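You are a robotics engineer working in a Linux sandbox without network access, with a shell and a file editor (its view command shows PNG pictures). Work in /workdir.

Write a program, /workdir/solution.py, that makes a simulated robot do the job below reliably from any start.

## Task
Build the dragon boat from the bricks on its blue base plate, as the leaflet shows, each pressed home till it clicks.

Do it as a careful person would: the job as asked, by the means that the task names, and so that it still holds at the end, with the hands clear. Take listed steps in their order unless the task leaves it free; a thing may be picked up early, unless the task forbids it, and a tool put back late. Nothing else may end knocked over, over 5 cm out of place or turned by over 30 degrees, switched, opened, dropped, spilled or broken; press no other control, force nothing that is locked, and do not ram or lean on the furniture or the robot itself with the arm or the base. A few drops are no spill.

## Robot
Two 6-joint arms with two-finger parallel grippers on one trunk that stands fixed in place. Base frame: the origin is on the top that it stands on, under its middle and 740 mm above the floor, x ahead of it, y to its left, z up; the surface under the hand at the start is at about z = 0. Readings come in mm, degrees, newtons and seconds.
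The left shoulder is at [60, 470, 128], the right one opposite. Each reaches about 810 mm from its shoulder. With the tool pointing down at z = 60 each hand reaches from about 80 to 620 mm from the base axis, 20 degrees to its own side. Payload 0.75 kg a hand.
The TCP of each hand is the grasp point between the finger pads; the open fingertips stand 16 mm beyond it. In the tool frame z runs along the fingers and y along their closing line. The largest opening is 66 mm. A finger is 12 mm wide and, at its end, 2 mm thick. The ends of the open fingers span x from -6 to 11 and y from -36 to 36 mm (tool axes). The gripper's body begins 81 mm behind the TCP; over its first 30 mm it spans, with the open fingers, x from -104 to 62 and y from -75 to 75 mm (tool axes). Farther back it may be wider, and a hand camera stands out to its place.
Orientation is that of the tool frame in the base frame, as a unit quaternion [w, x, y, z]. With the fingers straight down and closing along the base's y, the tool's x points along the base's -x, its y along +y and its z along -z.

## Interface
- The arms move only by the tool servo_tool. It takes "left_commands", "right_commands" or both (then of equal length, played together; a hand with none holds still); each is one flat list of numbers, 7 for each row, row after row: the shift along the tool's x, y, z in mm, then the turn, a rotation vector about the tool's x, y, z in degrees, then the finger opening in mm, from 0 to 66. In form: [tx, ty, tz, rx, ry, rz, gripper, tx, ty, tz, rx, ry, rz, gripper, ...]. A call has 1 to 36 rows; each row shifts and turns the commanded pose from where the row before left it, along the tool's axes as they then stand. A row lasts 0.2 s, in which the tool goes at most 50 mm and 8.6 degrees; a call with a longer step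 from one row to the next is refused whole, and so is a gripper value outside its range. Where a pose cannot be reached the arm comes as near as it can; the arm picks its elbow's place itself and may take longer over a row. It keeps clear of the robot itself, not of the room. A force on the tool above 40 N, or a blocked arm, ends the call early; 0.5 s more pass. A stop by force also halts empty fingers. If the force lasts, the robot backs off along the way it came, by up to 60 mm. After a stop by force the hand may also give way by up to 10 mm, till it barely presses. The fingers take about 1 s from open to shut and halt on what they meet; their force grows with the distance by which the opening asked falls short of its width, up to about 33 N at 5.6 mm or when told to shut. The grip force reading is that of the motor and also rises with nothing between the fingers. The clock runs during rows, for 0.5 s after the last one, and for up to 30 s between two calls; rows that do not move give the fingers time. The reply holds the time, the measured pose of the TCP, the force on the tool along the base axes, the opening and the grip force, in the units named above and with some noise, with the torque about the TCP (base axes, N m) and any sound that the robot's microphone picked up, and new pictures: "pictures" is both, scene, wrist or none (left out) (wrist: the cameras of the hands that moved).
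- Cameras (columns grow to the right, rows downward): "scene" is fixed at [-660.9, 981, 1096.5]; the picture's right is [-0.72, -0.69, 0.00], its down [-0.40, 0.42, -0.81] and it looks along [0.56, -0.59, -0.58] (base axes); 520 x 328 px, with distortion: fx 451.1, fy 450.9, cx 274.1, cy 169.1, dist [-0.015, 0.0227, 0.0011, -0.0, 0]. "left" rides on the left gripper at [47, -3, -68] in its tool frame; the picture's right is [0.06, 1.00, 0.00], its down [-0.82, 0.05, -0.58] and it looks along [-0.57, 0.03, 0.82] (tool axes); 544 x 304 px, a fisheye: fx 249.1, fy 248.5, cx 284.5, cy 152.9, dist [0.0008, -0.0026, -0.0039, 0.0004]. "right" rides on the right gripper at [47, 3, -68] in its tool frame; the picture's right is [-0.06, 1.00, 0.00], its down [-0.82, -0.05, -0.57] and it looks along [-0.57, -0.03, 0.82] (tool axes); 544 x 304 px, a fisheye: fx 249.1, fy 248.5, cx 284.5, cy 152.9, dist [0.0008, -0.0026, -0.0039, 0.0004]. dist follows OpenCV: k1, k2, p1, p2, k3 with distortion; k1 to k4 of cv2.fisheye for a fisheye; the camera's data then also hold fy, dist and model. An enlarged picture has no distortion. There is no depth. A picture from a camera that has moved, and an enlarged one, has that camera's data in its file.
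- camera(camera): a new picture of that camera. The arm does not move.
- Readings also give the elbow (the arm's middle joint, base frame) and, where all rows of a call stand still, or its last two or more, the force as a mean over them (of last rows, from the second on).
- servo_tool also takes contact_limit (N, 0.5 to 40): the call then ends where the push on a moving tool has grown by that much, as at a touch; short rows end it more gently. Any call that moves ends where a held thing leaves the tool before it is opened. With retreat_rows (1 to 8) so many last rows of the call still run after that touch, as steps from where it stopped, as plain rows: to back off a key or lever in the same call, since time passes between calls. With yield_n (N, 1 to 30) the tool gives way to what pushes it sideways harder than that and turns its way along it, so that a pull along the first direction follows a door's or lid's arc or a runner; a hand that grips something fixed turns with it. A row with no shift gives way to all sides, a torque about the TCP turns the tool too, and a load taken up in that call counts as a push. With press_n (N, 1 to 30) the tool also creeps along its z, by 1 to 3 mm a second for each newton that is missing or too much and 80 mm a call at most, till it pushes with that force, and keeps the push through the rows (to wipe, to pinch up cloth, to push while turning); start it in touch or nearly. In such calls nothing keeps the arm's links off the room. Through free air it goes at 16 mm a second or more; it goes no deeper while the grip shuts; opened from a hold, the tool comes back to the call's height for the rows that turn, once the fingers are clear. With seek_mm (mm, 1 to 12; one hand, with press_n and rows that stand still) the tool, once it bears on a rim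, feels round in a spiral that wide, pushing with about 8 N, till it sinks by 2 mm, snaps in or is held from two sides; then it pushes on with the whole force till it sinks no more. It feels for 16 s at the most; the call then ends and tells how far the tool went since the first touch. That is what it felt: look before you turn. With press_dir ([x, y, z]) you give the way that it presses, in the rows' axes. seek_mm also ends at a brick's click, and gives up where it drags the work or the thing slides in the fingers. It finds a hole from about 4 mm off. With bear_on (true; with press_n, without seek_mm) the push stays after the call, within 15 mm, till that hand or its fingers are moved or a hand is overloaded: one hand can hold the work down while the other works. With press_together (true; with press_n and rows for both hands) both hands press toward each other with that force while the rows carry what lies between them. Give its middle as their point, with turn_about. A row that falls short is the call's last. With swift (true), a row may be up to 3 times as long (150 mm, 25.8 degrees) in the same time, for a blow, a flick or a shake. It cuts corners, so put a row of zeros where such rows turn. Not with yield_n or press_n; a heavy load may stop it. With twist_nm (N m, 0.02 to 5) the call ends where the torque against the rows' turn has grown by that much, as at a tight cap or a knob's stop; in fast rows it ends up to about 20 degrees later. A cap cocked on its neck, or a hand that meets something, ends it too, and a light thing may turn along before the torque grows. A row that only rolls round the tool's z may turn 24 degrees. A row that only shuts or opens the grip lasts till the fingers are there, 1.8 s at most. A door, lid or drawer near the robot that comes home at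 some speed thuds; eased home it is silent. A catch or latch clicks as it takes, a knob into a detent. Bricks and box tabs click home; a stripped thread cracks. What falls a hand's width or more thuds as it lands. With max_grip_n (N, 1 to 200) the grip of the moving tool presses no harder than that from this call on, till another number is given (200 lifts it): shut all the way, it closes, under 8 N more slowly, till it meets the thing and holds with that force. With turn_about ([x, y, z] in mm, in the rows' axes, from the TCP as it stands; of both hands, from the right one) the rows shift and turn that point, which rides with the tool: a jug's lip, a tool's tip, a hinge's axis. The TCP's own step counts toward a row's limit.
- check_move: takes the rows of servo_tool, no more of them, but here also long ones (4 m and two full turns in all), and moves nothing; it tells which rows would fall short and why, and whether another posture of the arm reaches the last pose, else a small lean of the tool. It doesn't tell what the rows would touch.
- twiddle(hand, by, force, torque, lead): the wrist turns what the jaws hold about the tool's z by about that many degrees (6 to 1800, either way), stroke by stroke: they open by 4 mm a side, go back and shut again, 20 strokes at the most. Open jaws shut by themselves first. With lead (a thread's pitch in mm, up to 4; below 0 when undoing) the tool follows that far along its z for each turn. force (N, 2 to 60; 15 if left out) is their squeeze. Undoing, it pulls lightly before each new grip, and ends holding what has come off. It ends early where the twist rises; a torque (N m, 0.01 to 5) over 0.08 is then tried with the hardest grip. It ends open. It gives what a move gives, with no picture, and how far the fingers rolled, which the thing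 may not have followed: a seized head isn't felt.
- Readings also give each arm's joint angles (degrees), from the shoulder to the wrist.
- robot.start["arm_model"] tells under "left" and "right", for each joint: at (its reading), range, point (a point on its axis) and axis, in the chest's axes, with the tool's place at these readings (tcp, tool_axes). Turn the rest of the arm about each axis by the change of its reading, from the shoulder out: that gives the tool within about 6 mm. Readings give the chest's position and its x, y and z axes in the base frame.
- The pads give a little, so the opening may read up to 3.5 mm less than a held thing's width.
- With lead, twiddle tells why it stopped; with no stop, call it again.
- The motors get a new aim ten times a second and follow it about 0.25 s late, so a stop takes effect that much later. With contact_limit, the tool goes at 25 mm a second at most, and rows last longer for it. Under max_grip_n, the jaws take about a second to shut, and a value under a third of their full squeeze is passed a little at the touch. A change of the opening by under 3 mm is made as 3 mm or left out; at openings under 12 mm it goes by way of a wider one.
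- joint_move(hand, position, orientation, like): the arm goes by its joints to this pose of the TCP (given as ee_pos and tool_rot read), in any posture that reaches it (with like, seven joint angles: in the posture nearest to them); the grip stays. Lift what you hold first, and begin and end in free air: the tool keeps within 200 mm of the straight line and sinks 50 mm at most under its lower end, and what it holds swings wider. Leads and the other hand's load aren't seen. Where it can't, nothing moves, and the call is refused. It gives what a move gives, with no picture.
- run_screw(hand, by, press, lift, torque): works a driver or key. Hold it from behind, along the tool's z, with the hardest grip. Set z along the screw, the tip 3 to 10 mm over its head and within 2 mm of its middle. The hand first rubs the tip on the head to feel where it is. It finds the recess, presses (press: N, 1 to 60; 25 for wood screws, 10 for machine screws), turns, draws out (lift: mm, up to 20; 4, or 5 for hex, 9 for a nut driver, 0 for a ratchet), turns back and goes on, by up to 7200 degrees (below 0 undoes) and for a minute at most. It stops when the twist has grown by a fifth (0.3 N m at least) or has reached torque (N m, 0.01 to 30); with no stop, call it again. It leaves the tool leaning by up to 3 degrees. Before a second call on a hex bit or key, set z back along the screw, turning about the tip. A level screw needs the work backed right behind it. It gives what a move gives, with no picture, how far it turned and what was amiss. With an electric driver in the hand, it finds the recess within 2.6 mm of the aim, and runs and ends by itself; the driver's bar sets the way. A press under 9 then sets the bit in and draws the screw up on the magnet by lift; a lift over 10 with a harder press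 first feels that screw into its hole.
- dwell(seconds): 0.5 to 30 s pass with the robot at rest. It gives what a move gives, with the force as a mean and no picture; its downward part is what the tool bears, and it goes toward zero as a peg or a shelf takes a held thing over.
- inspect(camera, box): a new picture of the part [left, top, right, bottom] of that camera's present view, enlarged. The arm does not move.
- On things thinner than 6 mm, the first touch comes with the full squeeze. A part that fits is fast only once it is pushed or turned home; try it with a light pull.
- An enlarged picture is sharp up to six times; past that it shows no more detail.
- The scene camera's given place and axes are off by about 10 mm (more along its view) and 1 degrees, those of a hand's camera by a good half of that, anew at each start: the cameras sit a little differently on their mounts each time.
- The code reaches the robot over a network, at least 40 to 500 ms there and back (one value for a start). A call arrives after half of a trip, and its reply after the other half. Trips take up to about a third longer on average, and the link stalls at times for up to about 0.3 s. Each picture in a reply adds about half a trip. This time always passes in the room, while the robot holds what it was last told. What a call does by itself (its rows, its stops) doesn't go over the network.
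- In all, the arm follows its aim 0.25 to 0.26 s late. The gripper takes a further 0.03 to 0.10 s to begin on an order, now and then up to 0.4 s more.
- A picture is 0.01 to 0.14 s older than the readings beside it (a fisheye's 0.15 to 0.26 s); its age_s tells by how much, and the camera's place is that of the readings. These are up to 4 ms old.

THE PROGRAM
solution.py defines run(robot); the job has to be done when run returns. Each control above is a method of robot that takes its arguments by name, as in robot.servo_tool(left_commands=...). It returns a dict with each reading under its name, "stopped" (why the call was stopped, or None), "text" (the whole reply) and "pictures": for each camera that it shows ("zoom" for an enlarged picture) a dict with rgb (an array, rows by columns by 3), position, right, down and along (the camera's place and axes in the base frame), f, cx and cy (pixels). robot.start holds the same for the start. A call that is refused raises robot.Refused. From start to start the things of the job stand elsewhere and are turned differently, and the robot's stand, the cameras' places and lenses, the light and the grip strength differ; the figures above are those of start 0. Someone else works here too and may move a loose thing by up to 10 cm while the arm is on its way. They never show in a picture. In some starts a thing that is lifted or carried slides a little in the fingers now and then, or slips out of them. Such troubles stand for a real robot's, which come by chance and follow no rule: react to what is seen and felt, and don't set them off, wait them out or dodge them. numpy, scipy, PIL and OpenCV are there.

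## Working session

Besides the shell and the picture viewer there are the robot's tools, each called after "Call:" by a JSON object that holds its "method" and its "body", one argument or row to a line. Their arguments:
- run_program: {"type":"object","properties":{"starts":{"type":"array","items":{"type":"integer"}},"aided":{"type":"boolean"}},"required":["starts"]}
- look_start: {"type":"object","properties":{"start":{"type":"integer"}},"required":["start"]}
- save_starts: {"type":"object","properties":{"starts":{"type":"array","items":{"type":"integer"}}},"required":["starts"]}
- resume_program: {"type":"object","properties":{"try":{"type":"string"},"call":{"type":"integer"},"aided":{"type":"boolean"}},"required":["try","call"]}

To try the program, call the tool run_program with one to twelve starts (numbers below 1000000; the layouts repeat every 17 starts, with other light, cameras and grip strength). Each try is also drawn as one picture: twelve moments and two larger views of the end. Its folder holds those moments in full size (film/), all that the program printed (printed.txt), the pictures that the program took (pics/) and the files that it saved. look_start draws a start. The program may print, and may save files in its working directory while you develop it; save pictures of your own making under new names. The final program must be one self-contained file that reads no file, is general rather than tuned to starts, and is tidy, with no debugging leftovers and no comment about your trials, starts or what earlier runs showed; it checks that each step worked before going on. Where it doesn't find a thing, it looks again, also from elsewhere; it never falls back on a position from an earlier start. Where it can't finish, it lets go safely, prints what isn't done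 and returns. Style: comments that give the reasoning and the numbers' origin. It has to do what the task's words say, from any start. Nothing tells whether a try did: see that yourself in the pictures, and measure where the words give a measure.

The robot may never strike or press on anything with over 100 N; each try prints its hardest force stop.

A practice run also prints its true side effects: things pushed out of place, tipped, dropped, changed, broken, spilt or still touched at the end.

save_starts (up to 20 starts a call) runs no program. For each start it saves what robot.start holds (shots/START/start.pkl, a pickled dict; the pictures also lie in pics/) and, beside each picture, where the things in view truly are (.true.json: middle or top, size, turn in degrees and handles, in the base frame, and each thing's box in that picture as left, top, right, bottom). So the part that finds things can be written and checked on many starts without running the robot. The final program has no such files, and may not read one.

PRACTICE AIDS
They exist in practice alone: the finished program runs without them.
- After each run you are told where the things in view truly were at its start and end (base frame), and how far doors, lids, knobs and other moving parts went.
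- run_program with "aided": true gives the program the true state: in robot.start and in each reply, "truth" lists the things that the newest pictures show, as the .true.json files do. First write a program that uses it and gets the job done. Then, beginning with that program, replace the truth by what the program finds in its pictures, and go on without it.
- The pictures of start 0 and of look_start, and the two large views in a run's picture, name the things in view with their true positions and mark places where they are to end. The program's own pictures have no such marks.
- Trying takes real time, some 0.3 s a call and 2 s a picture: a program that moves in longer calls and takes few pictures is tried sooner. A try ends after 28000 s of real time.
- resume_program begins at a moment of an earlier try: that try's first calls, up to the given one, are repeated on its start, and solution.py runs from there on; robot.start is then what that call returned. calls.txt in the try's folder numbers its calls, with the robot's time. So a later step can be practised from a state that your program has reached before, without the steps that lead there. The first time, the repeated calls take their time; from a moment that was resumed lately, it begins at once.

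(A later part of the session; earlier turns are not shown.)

```bash
cd /workdir && cat dev/src/10_geom.py dev/src/20_shapes.py dev/src/30_vision.py
```

```text
import itertools

import cv2
import numpy as np
from scipy.optimize import least_squares
from scipy.spatial.transform import Rotation


# ---------------------------------------------------------------- rigid poses
# A pose is a 4x4 matrix; lengths are mm, and angles degrees unless said otherwise.

def pose(rotation=np.eye(3), position=(0, 0, 0)):
    T = np.eye(4)
    T[:3, :3], T[:3, 3] = rotation, position
    return T


def shift(x=0.0, y=0.0, z=0.0):
    return pose(position=(x, y, z))


def turn(x=0.0, y=0.0, z=0.0):
    return pose(Rotation.from_rotvec([x, y, z], degrees=True).as_matrix())


def nudge(v):
    """The pose of a six-vector: shift, then rotation vector."""
    return shift(*v[:3]) @ turn(*v[3:])


def six(T):
    """The six-vector of a pose."""
    return np.r_[T[:3, 3], Rotation.from_matrix(T[:3, :3]).as_rotvec(degrees=True)]


def inverse(T):
    return pose(T[:3, :3].T, -T[:3, :3].T @ T[:3, 3])


def apply(T, points):
    return np.asarray(points, float) @ T[:3, :3].T + T[:3, 3]


def unit(v):
    return v / (np.linalg.norm(v, axis=-1, keepdims=True) + 1e-12)


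def norm(v):
    return np.linalg.norm(v, axis=-1)


def wrap(angle):
    return (angle + 180) % 360 - 180


def heading(T):
    return np.degrees(np.arctan2(T[1, 0], T[0, 0]))


def lean(T):
    """Angle between a pose's z and the vertical."""
    return np.degrees(np.arccos(np.clip(T[2, 2], -1, 1)))


def flat(x, y, z, yaw):
    return shift(x, y, z) @ turn(z=yaw)


# ---------------------------------------------------------------- bricks
# Sizes as measured in enlarged hand-camera pictures.
PITCH, BRICK_H, PLATE_H = 16.0, 19.2, 6.4
STUD_H, STUD_R, HOLE_R = 4.2, 4.7, 2.9
SEAM = 0.1          # each wall stands this much inside the stud grid
SLOPE_LIP = 6.0     # height of a sloped brick's low end
SIDEWAYS = ((1, 0, 0), (-1, 0, 0), (0, 1, 0), (0, -1, 0))


class Shape:
    """Convex solids and studs, with points along all the edges that a picture may show.

    Each edge point has a direction and the normals of its two faces. Points on a stud's
    rim also have `bright`, the way to the rim's lit top, which is lighter than the hole
    and than the stud's wall; on other edges it is zero.
    """
    FIELDS = ('points', 'along', 'face_a', 'face_b', 'bright')

    def __init__(self):
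        self.solids, self.studs, self.corners = [], np.zeros((0, 3)), np.zeros((0, 3))
        for field in self.FIELDS:
            setattr(self, field, np.zeros((0, 3)))

    def add_points(self, *columns):
        for field, column in zip(self.FIELDS, columns):
            setattr(self, field, np.vstack([getattr(self, field), np.broadcast_to(column, columns[0].shape)]))

    def add_edge(self, a, b, face_a, face_b):
        count = max(1, int(norm(b - a) / 2.5))
        share = (np.arange(count)[:, None] + 0.5) / count
        self.add_points(a + share * (b - a), unit(b - a), face_a, face_b, np.zeros(3))

    def add_prism(self, outline, sweep):
        """The solid that a convex outline sweeps out."""
        outline, sweep = np.array(outline, float), np.array(sweep, float)
        axis, ahead = unit(sweep), np.roll(outline, -1, axis=0)
        walls = unit(np.cross(ahead - outline, axis))
        walls *= np.sign((outline[0] - outline.mean(0)) @ walls[0])
        for a, b, wall, before in zip(outline, ahead, walls, np.roll(walls, 1, axis=0)):
            self.add_edge(a, b, wall, -axis)
            self.add_edge(a + sweep, b + sweep, wall, axis)
            self.add_edge(a, a + sweep, wall, before)
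        normals = np.vstack([walls, -axis, axis])
        anchors = np.vstack([outline, outline[0], outline[0] + sweep])
        self.solids.append((normals, (normals * anchors).sum(1)))
        self.corners = np.vstack([self.corners, outline, outline + sweep])

    def add_stud(self, top):
        angle = np.linspace(0, 2 * np.pi, 14, endpoint=False)
        out = np.c_[np.cos(angle), np.sin(angle), 0 * angle]
        up = np.array([0.0, 0, 1])
        self.add_points(top + HOLE_R * out, np.cross(up, out), up, up, out)
        self.add_points(top + STUD_R * out, np.cross(up, out), up, up, -out)
        self.studs = np.vstack([self.studs, top])

    def add(self, other, T):
        R = T[:3, :3]
        self.add_points(apply(T, other.points), *(getattr(other, f) @ R.T for f in self.FIELDS[1:]))
        self.solids += [(n @ R.T, d + n @ R.T @ T[:3, 3]) for n, d in other.solids]
        self.studs = np.vstack([self.studs, apply(T, other.studs)])
        self.corners = np.vstack([self.corners, apply(T, other.corners)])
        return self

    @property
    def extremes(self):
        """Points whose hull takes in the whole shape, with its studs."""
        return np.vstack([self.corners, *(self.studs + STUD_R * np.array(way) for way in SIDEWAYS)])

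    def holds(self, point):
        """Whether the point lies in one of the solids."""
        return any(np.all(normals @ point < offsets + SEAM) for normals, offsets in self.solids)

    def hides(self, points, eye):
        """Which of the points (in this shape's frame) it hides from the eye."""
        hidden = np.zeros(len(points), bool)
        rays = eye - points
        for normals, offsets in self.solids:
            # Shrunk by 0.15 mm, so that a solid does not hide its own edges.
            room, rate = offsets - 0.15 - points @ normals.T, rays @ normals.T
            cross = room / np.where(np.abs(rate) < 1e-9, 1e-9, rate)
            enter = np.where(rate < 0, cross, 0).max(1)
            leave = np.where(rate >= 0, cross, 1).min(1)
            hidden |= np.maximum(enter, 0) < np.minimum(leave, 1)
        if len(self.studs):
            rays = unit(rays)
            to_stud = self.studs - [0, 0, STUD_H / 2] - points[:, None]
            depth = np.einsum('psk,pk->ps', to_stud, rays)
            near = (to_stud ** 2).sum(2) - depth ** 2 < (STUD_R + 0.6) ** 2
            hidden |= (near & (depth > 0) & (to_stud[..., 2] > -STUD_H / 2 + 0.5)).any(1)
        return hidden


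class Kind(Shape):
    """One sort of part. Its origin is the middle of its underside; x runs along its columns.

    A sloped brick has its studs in the first column and falls off toward +x.
    """

    def __init__(self, name, colour, columns, rows=2, height=BRICK_H, form='box'):
        super().__init__()
        self.name, self.colour, self.columns, self.form, self.height = name, colour, columns, form, height
        self.half = np.array([columns, rows]) * PITCH / 2 - SEAM
        x, y = self.half
        if form == 'round':
            angle = np.linspace(0, 2 * np.pi, 24, endpoint=False)
            self.add_prism(np.c_[x * np.cos(angle), x * np.sin(angle), 0 * angle], (0, 0, height))
        else:
            top = [(x, SLOPE_LIP), (PITCH - x, height)] if form == 'slope' else [(x, height)]
            self.add_prism([(a, -y, z) for a, z in [(-x, 0), (x, 0), *top, (-x, height)]], (0, 2 * y, 0))
        for i, j in itertools.product(range(1 if form == 'slope' else columns), range(rows)):
            self.add_stud(np.array([(i - (columns - 1) / 2) * PITCH, (j - (rows - 1) / 2) * PITCH, height + STUD_H]))
        # The turns about z that leave it looking the same.
        self.turns = (0,) if form == 'slope' else (0, 90, 180, 270) if columns == rows else (0, 180)


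class Part:
    """A part with its pose: in the base frame while it lies loose, in the tool frame while it is held."""

    def __init__(self, kind, T):
        self.kind, self.T = kind, T

    @property
    def middle(self):
        return apply(self.T, [0, 0, self.kind.height / 2])


BASE = Kind('blue base plate', 'blue', 14, 6, PLATE_H)
RED4, RED3, RED2 = (Kind(f'red 2x{n} brick', 'red', n) for n in (4, 3, 2))
YELLOW = Kind('yellow 2x4 brick', 'yellow', 4)
BROWN = Kind('brown 2x6 plate', 'brown', 6, height=PLATE_H)
GREEN = Kind('green 2x2 brick', 'green', 2)
WHITE = Kind('white 2x2 brick', 'white', 2)
ROUND = Kind('beige round brick', 'beige', 2, form='round')
SLOPE2, SLOPE3 = (Kind(f'green 2x{n} slope', 'green', n, form='slope') for n in (2, 3))
ORANGE = Kind('orange 1x2 brick', 'orange', 1)
KINDS = (RED4, RED3, RED2, YELLOW, BROWN, GREEN, WHITE, ROUND, SLOPE2, SLOPE3, ORANGE)



# The leaflet's steps 2 to 9: each brick with the first of the plate's 14 columns that it covers.
# All stand on the two middle rows, but the brown oars lie crosswise. The head is at +x.
LEAFLET = ((RED4, 2), (RED2, 6), (RED4, 8),
           (YELLOW, 1), (YELLOW, 5), (YELLOW, 9),
           (BROWN, 4), (BROWN, 7),
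           (GREEN, 1), (WHITE, 4), (WHITE, 7), (GREEN, 11),
           (SLOPE2, 1), (ROUND, 4), (ROUND, 7), (GREEN, 11),
           (ORANGE, 1), (RED3, 11),
           (SLOPE3, 11),
           (ORANGE, 11))


def leaflet_slots():
    """Each brick with its pose in the plate's frame."""
    tops, slots = np.full(BASE.columns, PLATE_H), []
    for kind, first in LEAFLET:
        width, yaw = (2, 90) if kind is BROWN else (kind.columns, 0)
        level = tops[first:first + width].max()
        tops[first:first + width] = level + kind.height
        slots.append((kind, flat((first + (width - BASE.columns) / 2) * PITCH, 0, level, yaw)))
    return slots
# ---------------------------------------------------------------- pictures

def camera_pose(shot):
    u, _, vt = np.linalg.svd(np.stack([shot['right'], shot['down'], shot['along']], 1))
    return pose(u @ vt, shot['position'])


class Picture:
    """An enlarged (pinhole) picture. `eye` is the camera's pose in the base frame."""

    def __init__(self, shot):
        self.rgb, self.f = shot['rgb'], shot['f']
        self.centre = np.array([shot['cx'], shot['cy']])
        self.eye = camera_pose(shot)
        # Channel 3 is the brightness. Edges are weighed against these levels, so that they are as
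        # strong in the hand's shadow as in full light; the added floor keeps dark grain down.
        rgb = cv2.GaussianBlur(self.rgb.astype(np.float32), (0, 0), 0.6)
        self.levels = np.dstack([rgb + 40, rgb.sum(2) + 60])
        self.free = np.zeros(self.rgb.shape[:2], np.uint8)
        self.free[3:-3, 3:-3] = 1

    def project(self, points):
        """Pixels of points given in the camera's frame."""
        return points[..., :2] / np.maximum(points[..., 2:], 1e-3) * self.f + self.centre

    def pixels(self, points):
        """Pixels of points given in the base frame."""
        return self.project(apply(inverse(self.eye), points))

    def on_level(self, pixels, height):
        """Where the pixels' rays meet a level plane; very flat rays are cut short."""
        rays = unit(np.c_[(np.asarray(pixels) - self.centre) / self.f, np.ones(len(pixels))] @ self.eye[:3, :3].T)
        return self.eye[:3, 3] + rays * (height - self.eye[2, 3]) / np.minimum(rays[:, 2:], -0.5)

    def cover(self, points):
        """Marks what a convex thing (points in the camera's frame) covers as not free."""
        hull = cv2.convexHull(np.clip(self.project(points), -9000, 9000).astype(np.int32))
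        cv2.fillConvexPoly(self.free, hull, 0)
        cv2.polylines(self.free, [hull], True, 0, 7)

    def shows(self, points):
        return (self.sample(self.free, self.project(points), cv2.INTER_NEAREST) > 0) & (points[..., 2] > 10)

    @staticmethod
    def sample(image, pixels, how=cv2.INTER_LINEAR):
        shape, pixels = pixels.shape[:-1], pixels.reshape(-1, 2).astype(np.float32)
        count, width = len(pixels), 1024     # cv2.remap limits each side of its maps
        pixels = np.vstack([pixels, np.zeros((width - count % width, 2), np.float32)]).reshape(-1, width, 2)
        values = cv2.remap(image, pixels, None, how, borderMode=cv2.BORDER_REPLICATE).reshape(-1, *image.shape[2:])
        return values[:count].reshape(*shape, *image.shape[2:])


def visible_edges(picture, shape, T):
    """Indices of the edge points that show when the shape is at T in the camera's frame."""
    eye = inverse(T)[:3, 3]
    index = np.flatnonzero(picture.shows(apply(T, shape.points)))
    rays = unit(eye - shape.points[index])
    a, b = shape.face_a[index], shape.face_b[index]
    facing_a, facing_b = (a * rays).sum(1), (b * rays).sum(1)
    rim = shape.bright[index].any(1)
    blunt = ((a * b).sum(1) > 0.95) & (np.minimum(facing_a, facing_b) > 0)
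    index = index[np.where(rim, facing_a > 0.3, (np.maximum(facing_a, facing_b) > 0.1) & ~blunt)]
    return index[~shape.hides(shape.points[index], eye)]


def find_edges(picture, shape, T, index, reach):
    """Looks across each edge point, `reach` mm either way, for the edge in the picture.

    Returns the points in the camera's frame, the edges' normals in the picture, how far
    along them the edge was found (pixels) and how strong it is (0 to 1).
    """
    points = apply(T, shape.points[index])
    pixels = picture.project(points)

    def pixel_step(directions):
        return picture.project(points + 0.1 * directions[index] @ T[:3, :3].T) - pixels

    along = unit(pixel_step(shape.along))
    across = along[:, ::-1] * [1, -1]
    side = np.sign((pixel_step(shape.bright) * across).sum(1)) * shape.bright[index].any(1)
    span = max(1.5, reach * picture.f / np.median(points[:, 2]))
    steps = np.arange(-int(2 * span) - 3, int(2 * span) + 4) / 2
    line = pixels[:, None] + steps[:, None] * across[:, None]
    profile = sum(picture.sample(picture.levels, line + k * along[:, None]) for k in (-1, 0, 1)) / 3
    slope = (profile[:, 4:] - profile[:, :-4]) / 2 / profile.mean(1, keepdims=True)
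    steps = steps[2:-2]
    strength = np.where(side[:, None] != 0, slope[..., 3] * side[:, None], norm(slope[..., :3]) / 1.7)
    left, middle, right = strength[:, :-2], strength[:, 1:-1], strength[:, 2:]
    # Of several edges in reach, a strong and near one wins.
    merit = np.where((middle >= left) & (middle > right) & (middle > 0), middle, 0)
    merit = merit / (merit + 0.03) * np.exp(-0.7 * (steps[1:-1] / span) ** 2)
    rows, best = np.arange(len(index)), merit.argmax(1)
    l, m, r = left[rows, best], middle[rows, best], right[rows, best]
    offset = steps[1:-1][best] + np.clip(0.25 * (r - l) / (2 * m - l - r + 1e-9), -0.25, 0.25)
    return points, across, offset, np.where(merit[rows, best] > 0, m ** 2 / (m ** 2 + 0.012 ** 2), 0)


def fit(picture, shape, T, spread, reaches=(2.5, 1.5, 1.0, 0.7, 0.5), prior=None):
    """Moves the shape from T (camera's frame) until its edges lie on those of the picture.

    `spread` says how far it may be from `prior` (T if none), in mm and degrees along its
    own axes. Returns the pose and the share of its visible edge points that found an edge.
    """
    prior = T if prior is None else prior
    stiffness = np.diag(1 / np.asarray(spread, float) ** 2)
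    index = visible_edges(picture, shape, T)
    for number, reach in enumerate(reaches):
        if number == 2:
            index = visible_edges(picture, shape, T)
        if len(index) < 12:
            return T, 0.0
        points, across, offset, strength = find_edges(picture, shape, T, index, reach)
        # Rows: how far (mm, across the line of sight) each edge moves with the six-vector.
        pull = np.c_[across, -(across * points[:, :2]).sum(1) / points[:, 2]] @ T[:3, :3]
        rows = np.c_[pull, np.radians(np.cross(shape.points[index], pull))]
        gap = offset * points[:, 2] / picture.f
        step, off_prior = np.zeros(6), six(inverse(prior) @ T)
        for width in (reach, reach / 2, reach / 3, reach / 3):
            # Neighbouring points err together, so each counts as good to 0.3 mm only.
            weight = strength / (1 + ((gap - rows @ step) / width) ** 2) ** 2 / 0.3 ** 2
            step = np.linalg.solve(rows.T @ (rows * weight[:, None]) + stiffness,
                                   rows.T @ (weight * gap) - stiffness @ off_prior)
        T = T @ nudge(step)
    near = np.abs(gap - rows @ step) < np.maximum(0.3, 0.7 * points[:, 2] / picture.f)
    return T, float(np.mean(strength * near))
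```

```bash
cd /workdir && cat dev/src/35_recognise.py dev/src/40_arm.py
```

```text
# ---------------------------------------------------------------- recognising parts
MAT = 9.0       # height of the mat's top


def stud_marks(picture, height):
    """Points of a level plane where the picture shows a stud's rim: light between a darker hole and wall."""
    scale, size = 2.0, len(picture.rgb) - 1     # pixels a mm in the view from straight above
    border = picture.on_level([(u, v) for u in (0, size / 2, size) for v in (0, size / 2, size)], height)[:, :2]
    low, high = border.min(0), border.max(0)
    plane = np.array([[1 / scale, 0, low[0]], [0, 1 / scale, low[1]], [0, 0, height], [0, 0, 1]])
    lens = np.array([[picture.f, 0, picture.centre[0]], [0, picture.f, picture.centre[1]], [0, 0, 1]])
    above = cv2.warpPerspective(np.log(picture.levels[..., 3]), lens @ inverse(picture.eye)[:3] @ plane,
                                tuple(int(v) for v in (high - low) * scale), borderMode=cv2.BORDER_REPLICATE,
                                flags=cv2.INTER_LINEAR | cv2.WARP_INVERSE_MAP)
    slopes = [cv2.Sobel(above, cv2.CV_32F, *order) * scale / 8 for order in ((1, 0), (0, 1))]
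    steepness = np.hypot(*slopes) + 0.05
    y, x = np.mgrid[-12:13, -12:13] / scale
    radius = np.hypot(x, y) + 1e-9
    inner, outer = (np.exp(-0.5 * ((radius - r) / 0.4) ** 2) for r in (HOLE_R, STUD_R))
    ring = (inner / inner.sum() - outer / outer.sum()) / 2
    score = sum(cv2.filter2D(slope / steepness, -1, ring * along / radius) for slope, along in zip(slopes, (x, y)))
    v, u = np.nonzero((score == cv2.dilate(score, np.ones((27, 27)))) & (score > 0.35))
    marks = np.c_[low + np.c_[u, v] / scale, np.full(len(u), height)]
    return marks[picture.shows(apply(inverse(picture.eye), marks))]


# Ranges of hue (degrees), saturation and value. They overlap, for the light varies; shape decides.
COLOURS = {'red': ((-25, 13), (0.45, 1), (0.15, 2)), 'orange': ((13, 37), (0.4, 1), (0.5, 2)),
           'brown': ((12, 37), (0.3, 1), (0.1, 0.7)), 'yellow': ((33, 65), (0.38, 1), (0.4, 2)),
           'beige': ((20, 100), (0.08, 0.5), (0.45, 2)), 'white': ((-60, 300), (0, 0.22), (0.5, 2)),
           'green': ((95, 170), (0.3, 1), (0.08, 2)), 'blue': ((195, 250), (0.4, 1), (0.1, 2)),
           'grey': ((-60, 300), (0, 0.22), (0.15, 2))}


def has_colour(rgb, name):
    """Which of the RGB values may be of that colour; the lamps' warm cast is taken out first."""
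    hsv = cv2.cvtColor((rgb / [275, 255, 235]).astype(np.float32).reshape(1, -1, 3), cv2.COLOR_RGB2HSV)[0]
    hsv[:, 0] = (hsv[:, 0] + 60) % 360 - 60
    low, high = np.array(COLOURS[name]).T
    return np.all((hsv >= low) & (hsv <= high), axis=1).reshape(rgb.shape[:-1])


def stud_grids(marks):
    """Groups marks that stand on one grid. Yields each group as {(column, row): index}."""
    left = set(range(len(marks)))
    gaps = norm(marks[:, None] - marks)
    for a, b in sorted(np.argwhere(np.abs(gaps - PITCH) < 3), key=lambda pair: abs(gaps[tuple(pair)] - PITCH)):
        if a not in left or b not in left:
            continue
        step = (marks[b] - marks[a])[:2]
        grid, todo = {(0, 0): a}, [(0, 0)]
        left.remove(a)
        while todo:
            i, j = todo.pop()
            for di, dj in ((1, 0), (-1, 0), (0, 1), (0, -1)):
                misses = norm(marks[:, :2] - marks[grid[i, j], :2] - di * step - dj * step[::-1] * [-1, 1])
                best = misses.argmin()
                if misses[best] < 4.5 and best in left and (i + di, j + dj) not in grid:
                    grid[i + di, j + dj] = best
                    left.remove(best)
                    todo.append((i + di, j + dj))
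        yield grid


def matches(kind, grid):
    """The ways to lay a kind's studs on a grid of marks, as (studs, indices of their marks)."""
    cells = np.round((kind.studs[:, :2] - kind.studs[0, :2]) / PITCH).astype(int)
    ways = []
    for quarter in range(4 // len(kind.turns)):
        turned = np.round(cells @ turn(z=90 * quarter)[:2, :2].T).astype(int)
        for offset in {tuple(np.array(mark) - cell) for mark in grid for cell in turned}:
            ways.append([(n, grid[key]) for n, key in enumerate(map(tuple, turned + offset)) if key in grid])
    most = max(map(len, ways))
    if most < max(2, 0.6 * len(cells), 0.34 * len(grid)):
        return []
    return [(kind.studs[[n for n, _ in way]], [index for _, index in way]) for way in ways if len(way) == most]


def pose_from_studs(picture, studs, pixels, floor):
    """The pose (base frame) of a part at about the height `floor` whose studs show at those pixels."""
    seen = picture.on_level(pixels, floor + studs[0, 2])
    a, b = ((p - p.mean(0)) @ [1, 1j, 0] for p in (studs, seen))
    level = shift(*seen.mean(0)) @ turn(z=np.angle((b * a.conj()).sum(), deg=True))
    studs, middle = studs - studs.mean(0), studs.mean(0)

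    def misses(v):      # a mark is good to 0.6 pixels; the part may stand 10 mm and 10 degrees off the level
        return np.r_[(picture.pixels(apply(level @ nudge(v), studs)) - pixels).ravel() / 0.6, v / 10]

    return level @ nudge(least_squares(misses, np.zeros(6)).x) @ shift(*-middle)


def fit_in_place(picture, shape, T, spread, **options):
    """`fit` for a pose in the base frame."""
    T, quality = fit(picture, shape, inverse(picture.eye) @ T, spread, **options)
    return picture.eye @ T, quality


def in_view(picture, kind, T):
    """The share of a part's outline that the picture takes in."""
    return picture.shows(apply(inverse(picture.eye) @ T, kind.points[~kind.bright.any(1)])).mean()


def rim_colours(picture, marks):
    """The colours round each mark's rim."""
    angle = np.linspace(0, 2 * np.pi, 12, endpoint=False)
    rim = np.c_[np.cos(angle), np.sin(angle), 0 * angle] * (HOLE_R + STUD_R) / 2
    return picture.sample(picture.rgb, picture.pixels(marks[:, None] + rim))


def recognise(picture, kinds, floor=MAT, known=np.zeros((0, 3))):
    """The upright parts of those kinds that the picture shows whole, as (kind, pose, quality).

    They are sought at about the height `floor`; the studs at the points `known` are passed over.
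    """
    height = floor + np.mean([kind.studs[0, 2] for kind in kinds])
    marks = stud_marks(picture, height)
    marks = marks[np.all(norm(marks[:, None] - picture.on_level(picture.pixels(known), height)) > 2.5, axis=1)]
    found = []
    for grid in stud_grids(marks):
        rgb = np.median(rim_colours(picture, marks[list(grid.values())]), (0, 1))
        tried = []
        for kind in kinds:
            for studs, indices in matches(kind, grid) if has_colour(rgb, kind.colour) else []:
                T = pose_from_studs(picture, studs, picture.pixels(marks[indices]), floor)
                T, quality = fit_in_place(picture, kind, T, (10, 10, 10, 10, 10, 10))
                # Studs left over speak against a kind: the end of a long brick fits a short one quite well.
                tried.append((quality - 0.3 * (1 - len(studs) / len(grid)), kind, T, quality))
        if tried:
            _, kind, T, quality = max(tried, key=lambda entry: entry[0])
            if quality > 0.5 and in_view(picture, kind, T) > (0.8 if kind is BASE else 0.93):
                found.append((kind, T, quality))
    return found


# ---------------------------------------------------------------- the arms
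# Link lengths are those of robot.start['arm_model']. The joints are, from the shoulder out:
# azimuth, shoulder, elbow, forearm roll, wrist pitch and tool roll.
UPPER_ARM, FOREARM, HAND = np.array([60.0, 0, 300]), 300.0, 199.6
DOWN = turn(y=180)      # fingers down, closing along y; the camera then looks toward +x
TIP = np.array([3.5, 0, 16])    # middle of the fingertips in the tool frame
# Friction lets a joint rest this far to either side of its aim.
SLACK = np.array([0.2, 0.6, 0.35, 0.13, 0.1, 0.2])
# Parts of the camera's view to enlarge: far and wide, and close with the fingertips.
WIDE, CLOSE = [145, 0, 425, 10], [165, 0, 405, 190]


def finger_corners(opening, side, back):
    """Corners of a finger's cross-section `back` mm behind its tip, from its outline in pictures."""
    return np.array([[x, side * (opening / 2 + y), TIP[2] - back]
                     for x in (8.1 + 0.25 * back, -1.2 - 0.345 * back)
                     for y in (0.095 * back, 3.0 + 0.32 * back)])


def hand_points(opening):
    """Points on the hand's outside in the tool frame, from pictures that one hand took of the other."""
    points = [[x, side * (opening / 2 + y), TIP[2] - back] for side in (1, -1) for back in range(0, 64, 4)
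              for x in np.linspace(-1.2 - 0.45 * back, 8.1 + 0.35 * back, 3) for y in (0.1 * back, 2.5 + 0.44 * back)]
    # The undersides of the fingers' rail, of the hand's camera and of the housing opposite it.
    for x, y, z in (((-30, 25), 78, -72), ((25, 62), 15, -73), ((-115, -40), 33, -97)):
        points += [[a, b, z] for a in np.linspace(*x, 5) for b in np.linspace(-y, y, y // 6 + 1)]
    return np.array(points)


def finger_outline(opening):
    """The edges that outline the two black fingers as their own camera sees them."""
    shape, to_camera = Shape(), unit(np.array([1.0, 0, -1]))
    for side in (1, -1):
        tip, root = finger_corners(opening, side, 0), finger_corners(opening, side, 40)
        for a, b, outside in ((tip[1], root[1], (1, 0, 1)), (tip[2], root[2], (0, -side, 0)),
                              (tip[0], tip[2], (0, -side, 0))):
            shape.add_points(np.linspace(a, b, 14)[1:-1], unit(b - a), to_camera, to_camera, outside)
    return shape


class Mishap(Exception):
    """Something did not go as planned; the step is begun again."""


class Arm:
    """One arm with its gripper and camera. All poses are true ones: the readings corrected
    by `offsets` (errors of the joints' zeros), with the camera at `mount` in the tool frame."""

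    def __init__(self, robot, side):
        self.robot, self.side, self.sign = robot, side, 1 if side == 'left' else -1
        self.shoulder = np.array([60.0, 470.0 * self.sign, 128.0])
        self.offsets = np.zeros(6)
        self.note(robot.start)
        self.aim, self.grip, self.load = self.joints.copy(), 66.0, None
        self.given_mount = inverse(self.forward(self.joints)) @ camera_pose(robot.start['pictures'][side])
        self.mount = self.finger_mount = self.given_mount

    def forward(self, joints):
        upper = turn(z=joints[0]) @ turn(y=joints[1])
        return (shift(*self.shoulder) @ upper @ shift(*UPPER_ARM) @ turn(y=joints[2]) @ shift(z=FOREARM)
                @ turn(z=joints[3]) @ turn(y=joints[4]) @ turn(z=joints[5]) @ shift(z=HAND))

    def backward(self, T):
        """Joint angles for a pose, elbow up; the arm is straight where that is out of reach."""
        wrist = T[:3, 3] - HAND * T[:3, 2] - self.shoulder
        far, upper, crook = norm(wrist), norm(UPPER_ARM), np.arctan2(UPPER_ARM[0], UPPER_ARM[2])
        rise = np.arccos(np.clip((upper ** 2 + far ** 2 - FOREARM ** 2) / (2 * upper * far), -1, 1))
        bend = np.arccos(np.clip((far ** 2 - upper ** 2 - FOREARM ** 2) / (2 * upper * FOREARM), -1, 1))
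        arm = np.degrees([np.arctan2(wrist[1], wrist[0]), np.arctan2(norm(wrist[:2]), wrist[2]) - rise - crook,
                          bend + crook])
        M = inverse(turn(z=arm[0]) @ turn(y=arm[1] + arm[2])) @ T
        return np.r_[arm, np.degrees([np.arctan2(M[1, 2], M[0, 2]), np.arccos(M[2, 2]),
                                      np.arctan2(M[2, 1], -M[2, 0])])]

    def reaches(self, T):
        """Whether the pose keeps some degrees clear of a straight elbow and of the joints' ends."""
        joints = self.backward(T) - self.offsets
        return bool(np.all((joints > [-170, -98, 22, -100, 12, -165]) & (joints < [170, 67, 160, 100, 122, 165])))

    @property
    def tool(self):
        return self.forward(self.joints + self.offsets)

    def note(self, reply):
        w, x, y, z = reply[self.side + '_tool_rot']
        self.joints = self.backward(pose(Rotation.from_quat([x, y, z, w]).as_matrix(), reply[self.side + '_ee_pos']))
        self.opening, self.reply = reply[self.side + '_gripper_width'], reply

    def send(self, aims, **options):
        """Plays the joint aims, one a row. Returns False if the call was cut short."""
        for first in range(0, len(aims), 36):
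            rows, before = [], self.forward(self.aim)
            for self.aim in aims[first:first + 36]:
                after = self.forward(self.aim)
                rows += [*six(inverse(before) @ after), self.grip]
                before = after
            self.note(self.robot.servo_tool(**{self.side + '_commands': [float(v) for v in rows]}, **options))
            if self.reply['stopped']:
                self.aim = self.joints.copy()
                return False
        return True

    def line(self, start, goal, speed=150):
        """Poses along the straight way, one for each row, eased in and out; speed in mm/s."""
        change = self.backward(goal) - self.backward(start)
        spin = change[0] - change[5]    # the way round that keeps the tool roll within its range
        tilt = six(turn(z=-spin) @ pose(goal[:3, :3] @ start[:3, :3].T))[3:]
        way = goal[:3, 3] - start[:3, 3]
        # The middle rows are 1.3 times the mean, and must stay under the 8.6 degrees a row may turn.
        count = int(1.3 * max(norm(way) / (0.2 * speed), (abs(spin) + norm(tilt)) / 6.5)) + 1
        even = np.arange(1, count + 1) / count
        return [shift(*start[:3, 3] + s * way) @ turn(z=s * spin) @ turn(*s * tilt) @ pose(start[:3, :3])
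                for s in even - 0.3 * np.sin(2 * np.pi * even) / (2 * np.pi)]

    def stroke(self, goal, speed):
        """Leads each joint toward the goal by its slack, then eases its aim back so that it stays put."""
        path = np.array([self.backward(T) for T in self.line(self.tool, goal, speed)]) - self.offsets
        before, way, aims = self.joints, np.zeros(6), []
        moves = np.abs(path - before).max(0) > 0.03
        for joints, last in zip(path, [before, *path]):
            way = np.where(moves & (np.abs(joints - last) > 0.003), np.sign(joints - last), way)
            aims.append(np.where(moves, joints, before) + way * SLACK)
        rest = np.where(moves, path[-1], before)
        # The still rows let the arm catch up, and come to rest before a picture, which is 0.26 s old at worst.
        if not self.send(aims + [aims[-1]] * 3 + [rest] * 3):
            raise Mishap(self.reply['stopped'])
        # A joint that ends a little off its place was aimed otherwise than reckoned: believe half of that.
        self.aim = rest + 0.5 * np.clip(np.where(moves, self.joints - rest, 0), -0.6, 0.6)

    def move(self, goal, speed=150, within=None):
        """Goes straight to the pose; with `within` (mm) it goes on correcting until it is that near."""
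        for _ in range(8 if within else 1):
            self.stroke(goal, speed)
            # A degree counts as a millimetre: it moves the end of a long brick nearly that much.
            if within and norm(six(inverse(self.tool) @ goal) * [1, 1, 0.6, 1, 1, 1]) < within:
                break

        self.grip = opening
        self.send([self.aim] * 5)

    def back_off(self, height=35):
        """Rises from a press, however deep that has left the aim; in free air aim and reading agree again."""
        start = self.forward(self.aim)
        self.send([self.backward(T) for T in self.line(start, shift(z=height) @ start, 50)])
        self.aim = self.joints.copy()

    def outward(self, point):
        """The heading from the shoulder to a point."""
        return np.degrees(np.arctan2(point[1] - self.shoulder[1], point[0] - self.shoulder[0]))

    def viewpoints(self, target, distance, yaw, tilt):
        """Tool poses that put a point in the middle of the wide view, which lies 30 degrees off the
        lens's axis: the pose asked for, then others that lean out or in for want of reach."""
        hand = turn(z=yaw) @ DOWN @ turn(*tilt)
        hand = shift(*-apply(hand @ self.mount @ turn(x=30), [0, 0, distance])) @ hand
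        for angle in (0, -10, 10, -20, 20, -30, -40):
            yield flat(*target, self.outward(target)) @ turn(y=angle) @ hand

    def look(self, box, past_fingers=True):
        picture = Picture(self.robot.inspect(camera=self.side, box=box)['pictures']['zoom'])
        self.joints = self.backward(picture.eye @ inverse(self.given_mount))
        picture.eye = self.tool @ self.mount
        for side in (1, -1) if past_fingers else ():
            corners = np.vstack([finger_corners(self.opening, side, back) for back in (0, 60)])
            picture.cover(apply(inverse(self.mount), corners))
        if self.load:
            if box is CLOSE:
                self.track_load(picture)
            picture.cover(apply(inverse(self.mount) @ self.load.T, self.load.kind.extremes))
        return picture

    def track_load(self, picture):
        """Finds how the load sits in the fingers now. It can slide and turn in the pads' plane only."""
        kind, before = self.load.kind, self.load.T
        axes = np.abs(before[:3, :3].T)
        spread = np.r_[axes @ [4, 0.4, 4], axes @ [0.6, 6, 5 if kind.form == 'round' else 0.6]]
        fits = []
        for slides in ([(0, 0, 0)] + [(3 * x, 3 * z, 0) for x, z, _ in SIDEWAYS] + [(0, 0, 5), (0, 0, -5)],
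                       itertools.product(range(-12, 13, 4), range(-8, 13, 4), range(-30, 31, 10))):
            for x, z, pitch in slides:
                start = shift(*TIP + [x, 0, z]) @ turn(y=pitch) @ shift(*-TIP) @ before
                T, quality = fit(picture, kind, inverse(self.mount) @ start, spread, (1.8, 1.2, 0.8, 0.5))
                # Where two fit alike, it has not moved.
                fits.append((quality - 0.03 * min(norm(six(inverse(before) @ self.mount @ T)) / 3, 1), self.mount @ T))
            quality, T = max(fits, key=lambda entry: entry[0])
            if quality > 0.62:
                self.load.T = T
                return quality
        raise Mishap(f'the {kind.name} does not show in the fingers')
```

```bash
cd /workdir && cat dev/src/50_calibrate.py dev/src/60_scene.py dev/src/70_plan.py
```

```text
# ---------------------------------------------------------------- calibration

def find_fingers(arm):
    """Sets the camera's mount from where the open fingers show. Returns whether they were found."""
    picture, outline = arm.look(CLOSE, past_fingers=False), finger_outline(arm.opening)
    given = inverse(arm.given_mount)
    # The mount may be a centimetre off, and twice that along the view: first seek the shift
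    # with which it is darkest just inside the outline.
    guesses = np.mgrid[-17:18:1.2, -17:18:1.2, -30:31:2.5].reshape(3, -1).T
    light = np.log(picture.rgb.max(2) + np.float32(10))
    outside, inside = (picture.sample(light, picture.project(
        apply(given, outline.points + way * outline.bright) + guesses[:, None])) for way in (0.9, -0.9))
    guess = guesses[np.minimum(outside - inside, 0.6).mean(1).argmax()]
    T, quality = fit(picture, outline, shift(*guess) @ given, (3, 3, 3, 0.3, 0.3, 0.3), (1.5, 1, 0.7, 0.5))
    if quality > 0.7:
        arm.mount = arm.finger_mount = inverse(T)
    return quality > 0.7


def solve_arms(arms, series):
    """Finds the joints' zero errors and the cameras' tilts that make all sightings of the plate agree.

    Each series lists (arm, joint readings, plate in the camera's frame) while the plate lay still.
    Returns the plate's pose in the last series and the worst disagreement in mm.
    """
    guesses = [arm.forward(joints + arm.offsets) @ arm.mount @ seen for arm, joints, seen in (s[0] for s in series)]

    def unpack(v):
        parts = dict(zip(arms, v[:24].reshape(2, 12)))
        mounts = {arm: shift(*TIP) @ nudge(p[6:]) @ shift(*-TIP) @ arm.finger_mount for arm, p in parts.items()}
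        return parts, mounts, [T @ nudge(w) for T, w in zip(guesses, v[24:].reshape(-1, 6))]

    def misses(v):
        parts, mounts, plates = unpack(v)
        # A sighting is good to 0.4 mm and 0.15 degrees. The plate lies as level as that, unless it
        # hangs over the mat's edge: so a large tilt stops counting.
        gaps = [six(inverse(plate) @ arm.forward(joints + parts[arm][:6]) @ mounts[arm] @ seen)
                for plate, sightings in zip(plates, series) for arm, joints, seen in sightings]
        tilts = np.degrees([T[2, :2] for T in plates]).ravel() / 0.15
        return np.r_[(gaps / np.repeat([0.4, 0.15], 3)).ravel(), tilts / np.sqrt(1 + (tilts / 3) ** 2),
                     [(T[2, 3] - MAT) / 0.5 for T in plates], v[:24] / np.tile(np.repeat([3, 3, 0.5, 0.7], 3), 2)]

    start = np.r_[arms[0].offsets, np.zeros(6), arms[1].offsets, np.zeros(6 + 6 * len(series))]
    result = least_squares(misses, start)
    parts, mounts, plates = unpack(result.x)
    for arm in arms:
        arm.offsets, arm.mount = parts[arm][:6], mounts[arm]
    return plates[-1], 0.4 * np.abs(result.fun[:6 * sum(map(len, series))]).max()


# ---------------------------------------------------------------- the scene
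MAT_HALF = np.array([160.0, 380.0])     # half the mat's depth and width, from pictures


def inside(T, half, points):
    """How far (mm) points lie inside the rectangle of that half size about T; negative outside."""
    return (half - np.abs(apply(inverse(T), points)[..., :2])).min(-1)


def like(T, kind, other):
    """Of the poses in which a part looks as it does at T, the one turned most like `other`."""
    return max((T @ turn(z=a) for a in kind.turns), key=lambda X: X[:3, 0] @ other[:3, 0])


def find_mat(pictures):
    """The pose of the mat-sized rectangle that takes in most grey and least else."""
    cell, found = 4, []
    grid = np.mgrid[0:700:cell, -600:600:cell, MAT:MAT + 1].reshape(3, 700 // cell, -1).transpose(1, 2, 0)
    greys = [has_colour(picture.rgb, 'grey').astype(np.float32) * 2 - 1 for picture in pictures]
    for yaw in np.arange(-4, 4.1, 0.5):     # the robot stands nearly square to the table
        votes, looks = 0, 1e-3
        for picture, grey in zip(pictures, greys):
            points = apply(inverse(picture.eye) @ turn(z=yaw), grid)
            shown = picture.shows(points)
            votes, looks = votes + shown * picture.sample(grey, picture.project(points)), looks + shown
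        size = tuple(int(2 * half / cell) + 1 for half in MAT_HALF[::-1])
        share = cv2.blur(votes / looks, size, borderType=cv2.BORDER_CONSTANT)
        found.append((share.max(), turn(z=yaw) @ shift(*grid.reshape(-1, 3)[share.argmax()])))
    return max(found, key=lambda entry: entry[0])[1]


class Scene:
    """What is where, as last seen. `built` and `todo` list kinds with their poses on the plate."""

    def __init__(self):
        self.plate = self.mat = None
        self.loose, self.built, self.todo = [], [], leaflet_slots()
        self.boat, self.bricks = Shape().add(BASE, np.eye(4)), Shape()

    def add_built(self):
        self.built.append(self.todo.pop(0))
        self.boat.add(*self.built[-1])
        self.bricks.add(*self.built[-1])

    def of_kind(self, kind):
        return [part for part in self.loose if part.kind is kind]

    def wanted(self, kind):
        return sum(other is kind for other, _ in self.todo)

    def obstacles(self, skip=None):
        """Boxes round all that a hand must keep off, as (poses of their middles, half sizes)."""
        boxes = [(np.eye(4), [50, 50, 1000])]      # the robot's mast
        parts = [(part.kind, part.T) for part in self.loose if part is not skip]
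        if self.mat is not None:
            # The leaflet's board stands 12 mm behind the mat and leans back by 30 degrees.
            boxes.append((self.mat @ shift(MAT_HALF[0] + 12, 0, 0) @ turn(y=30) @ shift(x=50), [50, 320, 330]))
        if self.plate is not None and skip is not self.boat:
            parts += [(BASE, self.plate)] + [(kind, self.plate @ slot) for kind, slot in self.built]
        for kind, T in parts:
            half_height = (kind.height + STUD_H) / 2
            boxes.append((T @ shift(z=half_height), [*kind.half, half_height]))
        return np.array([T for T, _ in boxes]), np.array([half for _, half in boxes], float)

    def room(self, poses, points, skip=None):
        """For each pose, how near (mm) the points riding on it come to any obstacle; negative inside one."""
        boxes, halves = self.obstacles(skip)
        rooms = []
        for T in poses:
            gaps = np.abs((apply(T, points) - boxes[:, None, :3, 3]) @ boxes[:, :3, :3]) - halves[:, None]
            rooms.append((norm(np.maximum(gaps, 0)) + np.minimum(gaps.max(2), 0)).min())
        return np.array(rooms)

    def note_bricks(self, picture, floor=MAT):
        """Brings the loose bricks up to date from a picture."""
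        kinds = [kind for kind in KINDS if self.wanted(kind)]
        found = recognise(picture, kinds, floor, apply(self.plate, self.boat.studs))
        for new in (Part(kind, T) for kind, T, quality in sorted(found, key=lambda entry: entry[2])):
            if self.built and self.bricks.holds(apply(inverse(self.plate), new.middle)):
                continue
            # Two bricks' middles are never nearer than the 16 mm that the slimmest is wide.
            self.loose = [part for part in self.loose if norm(part.middle - new.middle) > 14] + [new]
            # One more than the leaflet needs means that the one seen longest ago has been moved.
            for part in self.of_kind(new.kind)[:-self.wanted(new.kind)]:
                self.loose.remove(part)

    def blue_match(self, picture, plate, pixels, blue):
        """How well the pixels that are blue agree with the plate lying at that pose (0 to 1)."""
        points = apply(inverse(plate), picture.on_level(pixels, plate[2, 3] + PLATE_H))
        bare = inside(np.eye(4), BASE.half, points) > 0
        bare[bare] = ~self.bricks.hides(points[bare], apply(inverse(plate), picture.eye[:3, 3]))
        return (bare & blue).sum() / max((bare | blue).sum(), 1)

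    def grid_guess(self, picture):
        """A level pose near the plate's last one that lines up with the blue studs now in view."""
        marks = stud_marks(picture, self.plate[2, 3] + BASE.studs[0, 2])
        marks = marks[has_colour(np.median(rim_colours(picture, marks), 1), 'blue')] if len(marks) else marks
        level = flat(*self.plate[:3, 3], heading(self.plate))
        spots = apply(inverse(level), marks) @ [1, 1j, 0]
        steps = (spots[:, None] - spots).ravel()
        # Fourth powers make the steps to all four neighbours point the same way.
        twist = np.angle((steps[np.abs(np.abs(steps) - PITCH) < 2] ** 4).sum(), deg=True) / 4
        level = level @ turn(z=twist)
        phases = np.exp(2j * np.pi * (apply(inverse(level), marks)[:, :2] / PITCH - 0.5)).sum(0)
        return level @ shift(*np.angle(phases) / (2 * np.pi) * PITCH)

    def plate_guesses(self, picture):
        if not self.built:
            for _, T, _ in recognise(picture, [BASE]):
                yield like(T, BASE, turn(z=-90) if self.plate is None else self.plate)
        if self.plate is not None:
            yield self.plate
            yield self.grid_guess(picture)

    def note_boat(self, picture):
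        """Brings the plate's pose up to date from a picture. Returns whether the picture shows it."""
        pixels = np.argwhere(picture.free[::8, ::8])[:, ::-1] * 8
        blue = has_colour(picture.rgb[pixels[:, 1], pixels[:, 0]], 'blue')
        for T in self.plate_guesses(picture) if blue.sum() > 60 else ():
            # The studs fit just as well a whole pitch off; the blue outline tells which place is right.
            for _ in range(12):
                T, quality = fit_in_place(picture, self.boat, T, (5, 5, 5, 3, 3, 3))
                tries = [T] + [T @ shift(*PITCH * np.array(way)) for way in SIDEWAYS]
                match = [self.blue_match(picture, X, pixels, blue) for X in tries]
                if max(match) < match[0] + 0.01:
                    break
                T = tries[np.argmax(match)]
            if quality > 0.6 and match[0] > 0.7:
                self.plate = T
                return True
        return False


# ---------------------------------------------------------------- planning
ABOVE = 30      # height from which a brick is lined up: its underside clears a neighbour's studs (23.4)


def grip_at(point, yaw=0, tilt=0):
    """The tool's pose in a part's frame: the fingertips at that point, leaning about their closing line."""
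    return flat(*point, yaw) @ DOWN @ turn(y=tilt) @ shift(*-TIP)


def grip_point(kind):
    """Where the fingertips hold a brick: over the middle of what will bear it, and above the studs beside
    its place. Only the thin oars have to be taken lower."""
    return np.array([-PITCH / 2 if kind.columns == 3 else 0, 0, 2.5 if kind is BROWN else 7])


def width_in(kind, grip):
    """A part's size along the closing line."""
    return np.ptp(kind.extremes @ grip[:3, 1])


def fit_to_press(kind, grip):
    """Whether a brick so held can be pressed home: upright, across its rows and near the right point."""
    off = np.abs(apply(grip, TIP) - grip_point(kind))
    return lean(grip) > 172 and abs(grip[1, 1]) > 0.97 and off[0] < 6 and off[2] < (2 if kind is BROWN else 5)


def can_work(arm, G):
    """Whether the arm reaches a tool pose and the way in to it."""
    return arm.reaches(G) and arm.reaches(G @ shift(z=-45))


def can_press(arm, kind, grip, place):
    return fit_to_press(kind, grip) and can_work(arm, place @ grip)


def opening_for(scene, G, width, part=None):
    """The widest opening, 3 to 8 mm a side, that leaves the hand clear of other things, and the room left."""
    for opening in np.minimum(width + np.array([16, 12, 9, 6]), 66):
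        room = scene.room([G, G @ shift(z=-15)], hand_points(opening), part).min()
        if room > 2.5:
            break
    return opening, room


class Hold:
    """A way for an arm to take a part. `T` is the part's pose, turned as the grip has it."""

    def __init__(self, arm, part, T, grip):
        self.arm, self.part, self.T, self.grip = arm, part, T, grip


def holds(arms, part, tilts=(0,), yaws=(0, 180)):
    """Yields the ways to take an upright brick that are within reach."""
    for angle, yaw, tilt in itertools.product(part.kind.turns, yaws, tilts):
        T, grip = part.T @ turn(z=angle), grip_at(grip_point(part.kind) * [yaw % 180 == 0, 1, 1], yaw, tilt)
        if width_in(part.kind, grip) < 56:
            yield from (Hold(arm, part, T, grip) for arm in arms if can_work(arm, T @ grip))


def choose_hold(scene, arms, parts, place=None):
    """The best way to take one of the parts toward that place; None if none is in reach.

    A leaning hand reaches farther, and a crosswise one may fit where the other does not; such a hold
    only serves to put the brick somewhere handier.
    """
    def cost(hold):
        arm, kind, G = hold.arm, hold.part.kind, hold.T @ hold.grip
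        # In rising order of weight: little wrist roll and lean, the brick and its place near the arm, room
        # for the fingers, no need to pass it on, and a brick that fell on the plate before any other.
        total = (abs(arm.backward(G)[5]) / 50 + (180 - lean(hold.grip)) / 5 + norm(G[:3, 3] - arm.shoulder) / 100
                 + 10 * max(0, 2.5 - opening_for(scene, G, width_in(kind, hold.grip), hold.part)[1]))
        if place is not None:
            total += norm(place[:3, 3] - arm.shoulder) / 10 + 50 * (not can_press(arm, kind, hold.grip, place))
        return total - 300 * (inside(scene.plate, BASE.half, hold.part.middle) > 0)

    options = [hold for part in parts for hold in holds(arms, part, (0, 15, -15, 30, -30), (0, 90, 180, 270))]
    return min(options, key=cost, default=None)


def lies_well(scene, plate):
    """Whether the plate lies level with the mat under the boat's whole keel and 28 mm round it, so that
    no press can tip it."""
    keel = apply(plate, [[x, 0, 0] for x in (-6 * PITCH, 6 * PITCH)])
    return lean(plate) < 2.5 and inside(scene.mat, MAT_HALF, keel).min() > 28


def in_the_way(scene, plate):
    """The loose bricks that are within 6 mm of the plate's outline, were it to lie there."""
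    return [part for part in scene.loose
            if inside(plate, BASE.half, apply(part.T, part.kind.points[::3])).max() > -6]


def choose_berth(scene):
    """A new pose for the plate: near the old one, square between the arms, with few bricks to be cleared."""
    options = []
    for x, y, yaw in itertools.product(range(180, 330, 5), range(-120, 121, 10), range(-115, -64, 5)):
        T = flat(x, y, MAT, yaw)
        if lies_well(scene, shift(x=-8) @ T):
            options.append((norm(T[:2, 3] - scene.plate[:2, 3]) + 2 * abs(y) + 1.5 * abs(yaw + 90), T))
    options.sort(key=lambda option: option[0])
    return min(options[:600], key=lambda option: option[0] + 60 * len(in_the_way(scene, option[1])))[1]


def free_spots(scene, arm, near, berth):
    """Yields poses on the mat in which the arm can put down its load, those nearest to a point first."""
    kind, grip = arm.load.kind, inverse(arm.load.T)
    x, y = np.mgrid[-MAT_HALF[0]:MAT_HALF[0]:10, -MAT_HALF[1]:MAT_HALF[1]:10]
    points = apply(scene.mat, np.c_[x.ravel(), y.ravel(), 0 * x.ravel()])
    points = points[scene.room([shift(*point) for point in points], [[0, 0, 3]]) > kind.half.min() + 6]
    outline = kind.points[~kind.bright.any(1)][::2]
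    hand = hand_points(width_in(kind, grip) + 8)
    for point, yaw in itertools.product(points[np.argsort(norm(points - near))], range(0, 360, 30)):
        T = flat(*point, yaw)
        if (inside(scene.mat, MAT_HALF, apply(T, outline / 2)).min() > 8 and can_work(arm, T @ grip)
                and inside(berth, BASE.half, apply(T, outline)).max() < -12
                and scene.room([T], outline)[0] > 6 and scene.room([T @ grip], hand)[0] > 4):
            yield T


def choose_spot(scene, arms, arm, berth):
    """Where to put down the arm's load: if possible where an arm can take it straight to its place,
    even if it ends 8 mm farther from that arm than meant. The plate lies, or is to lie, at `berth`."""
    kind = arm.load.kind
    place = berth @ next(slot for other, slot in scene.todo if other is kind)
    spots = list(itertools.islice(free_spots(scene, arm, (2 * place[:3, 3] + arm.tool[:3, 3]) / 3, berth), 1500))
    for T in spots:
        for hold in holds(arms, Part(kind, T)):
            G = hold.T @ hold.grip
            if (can_press(hold.arm, kind, hold.grip, place) and opening_for(scene, G, 2 * PITCH)[1] > 2.5
                    and can_work(hold.arm, shift(*8 * unit(G[:3, 3] - hold.arm.shoulder)) @ G)):
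                return T
    return spots[0] if spots else None
```

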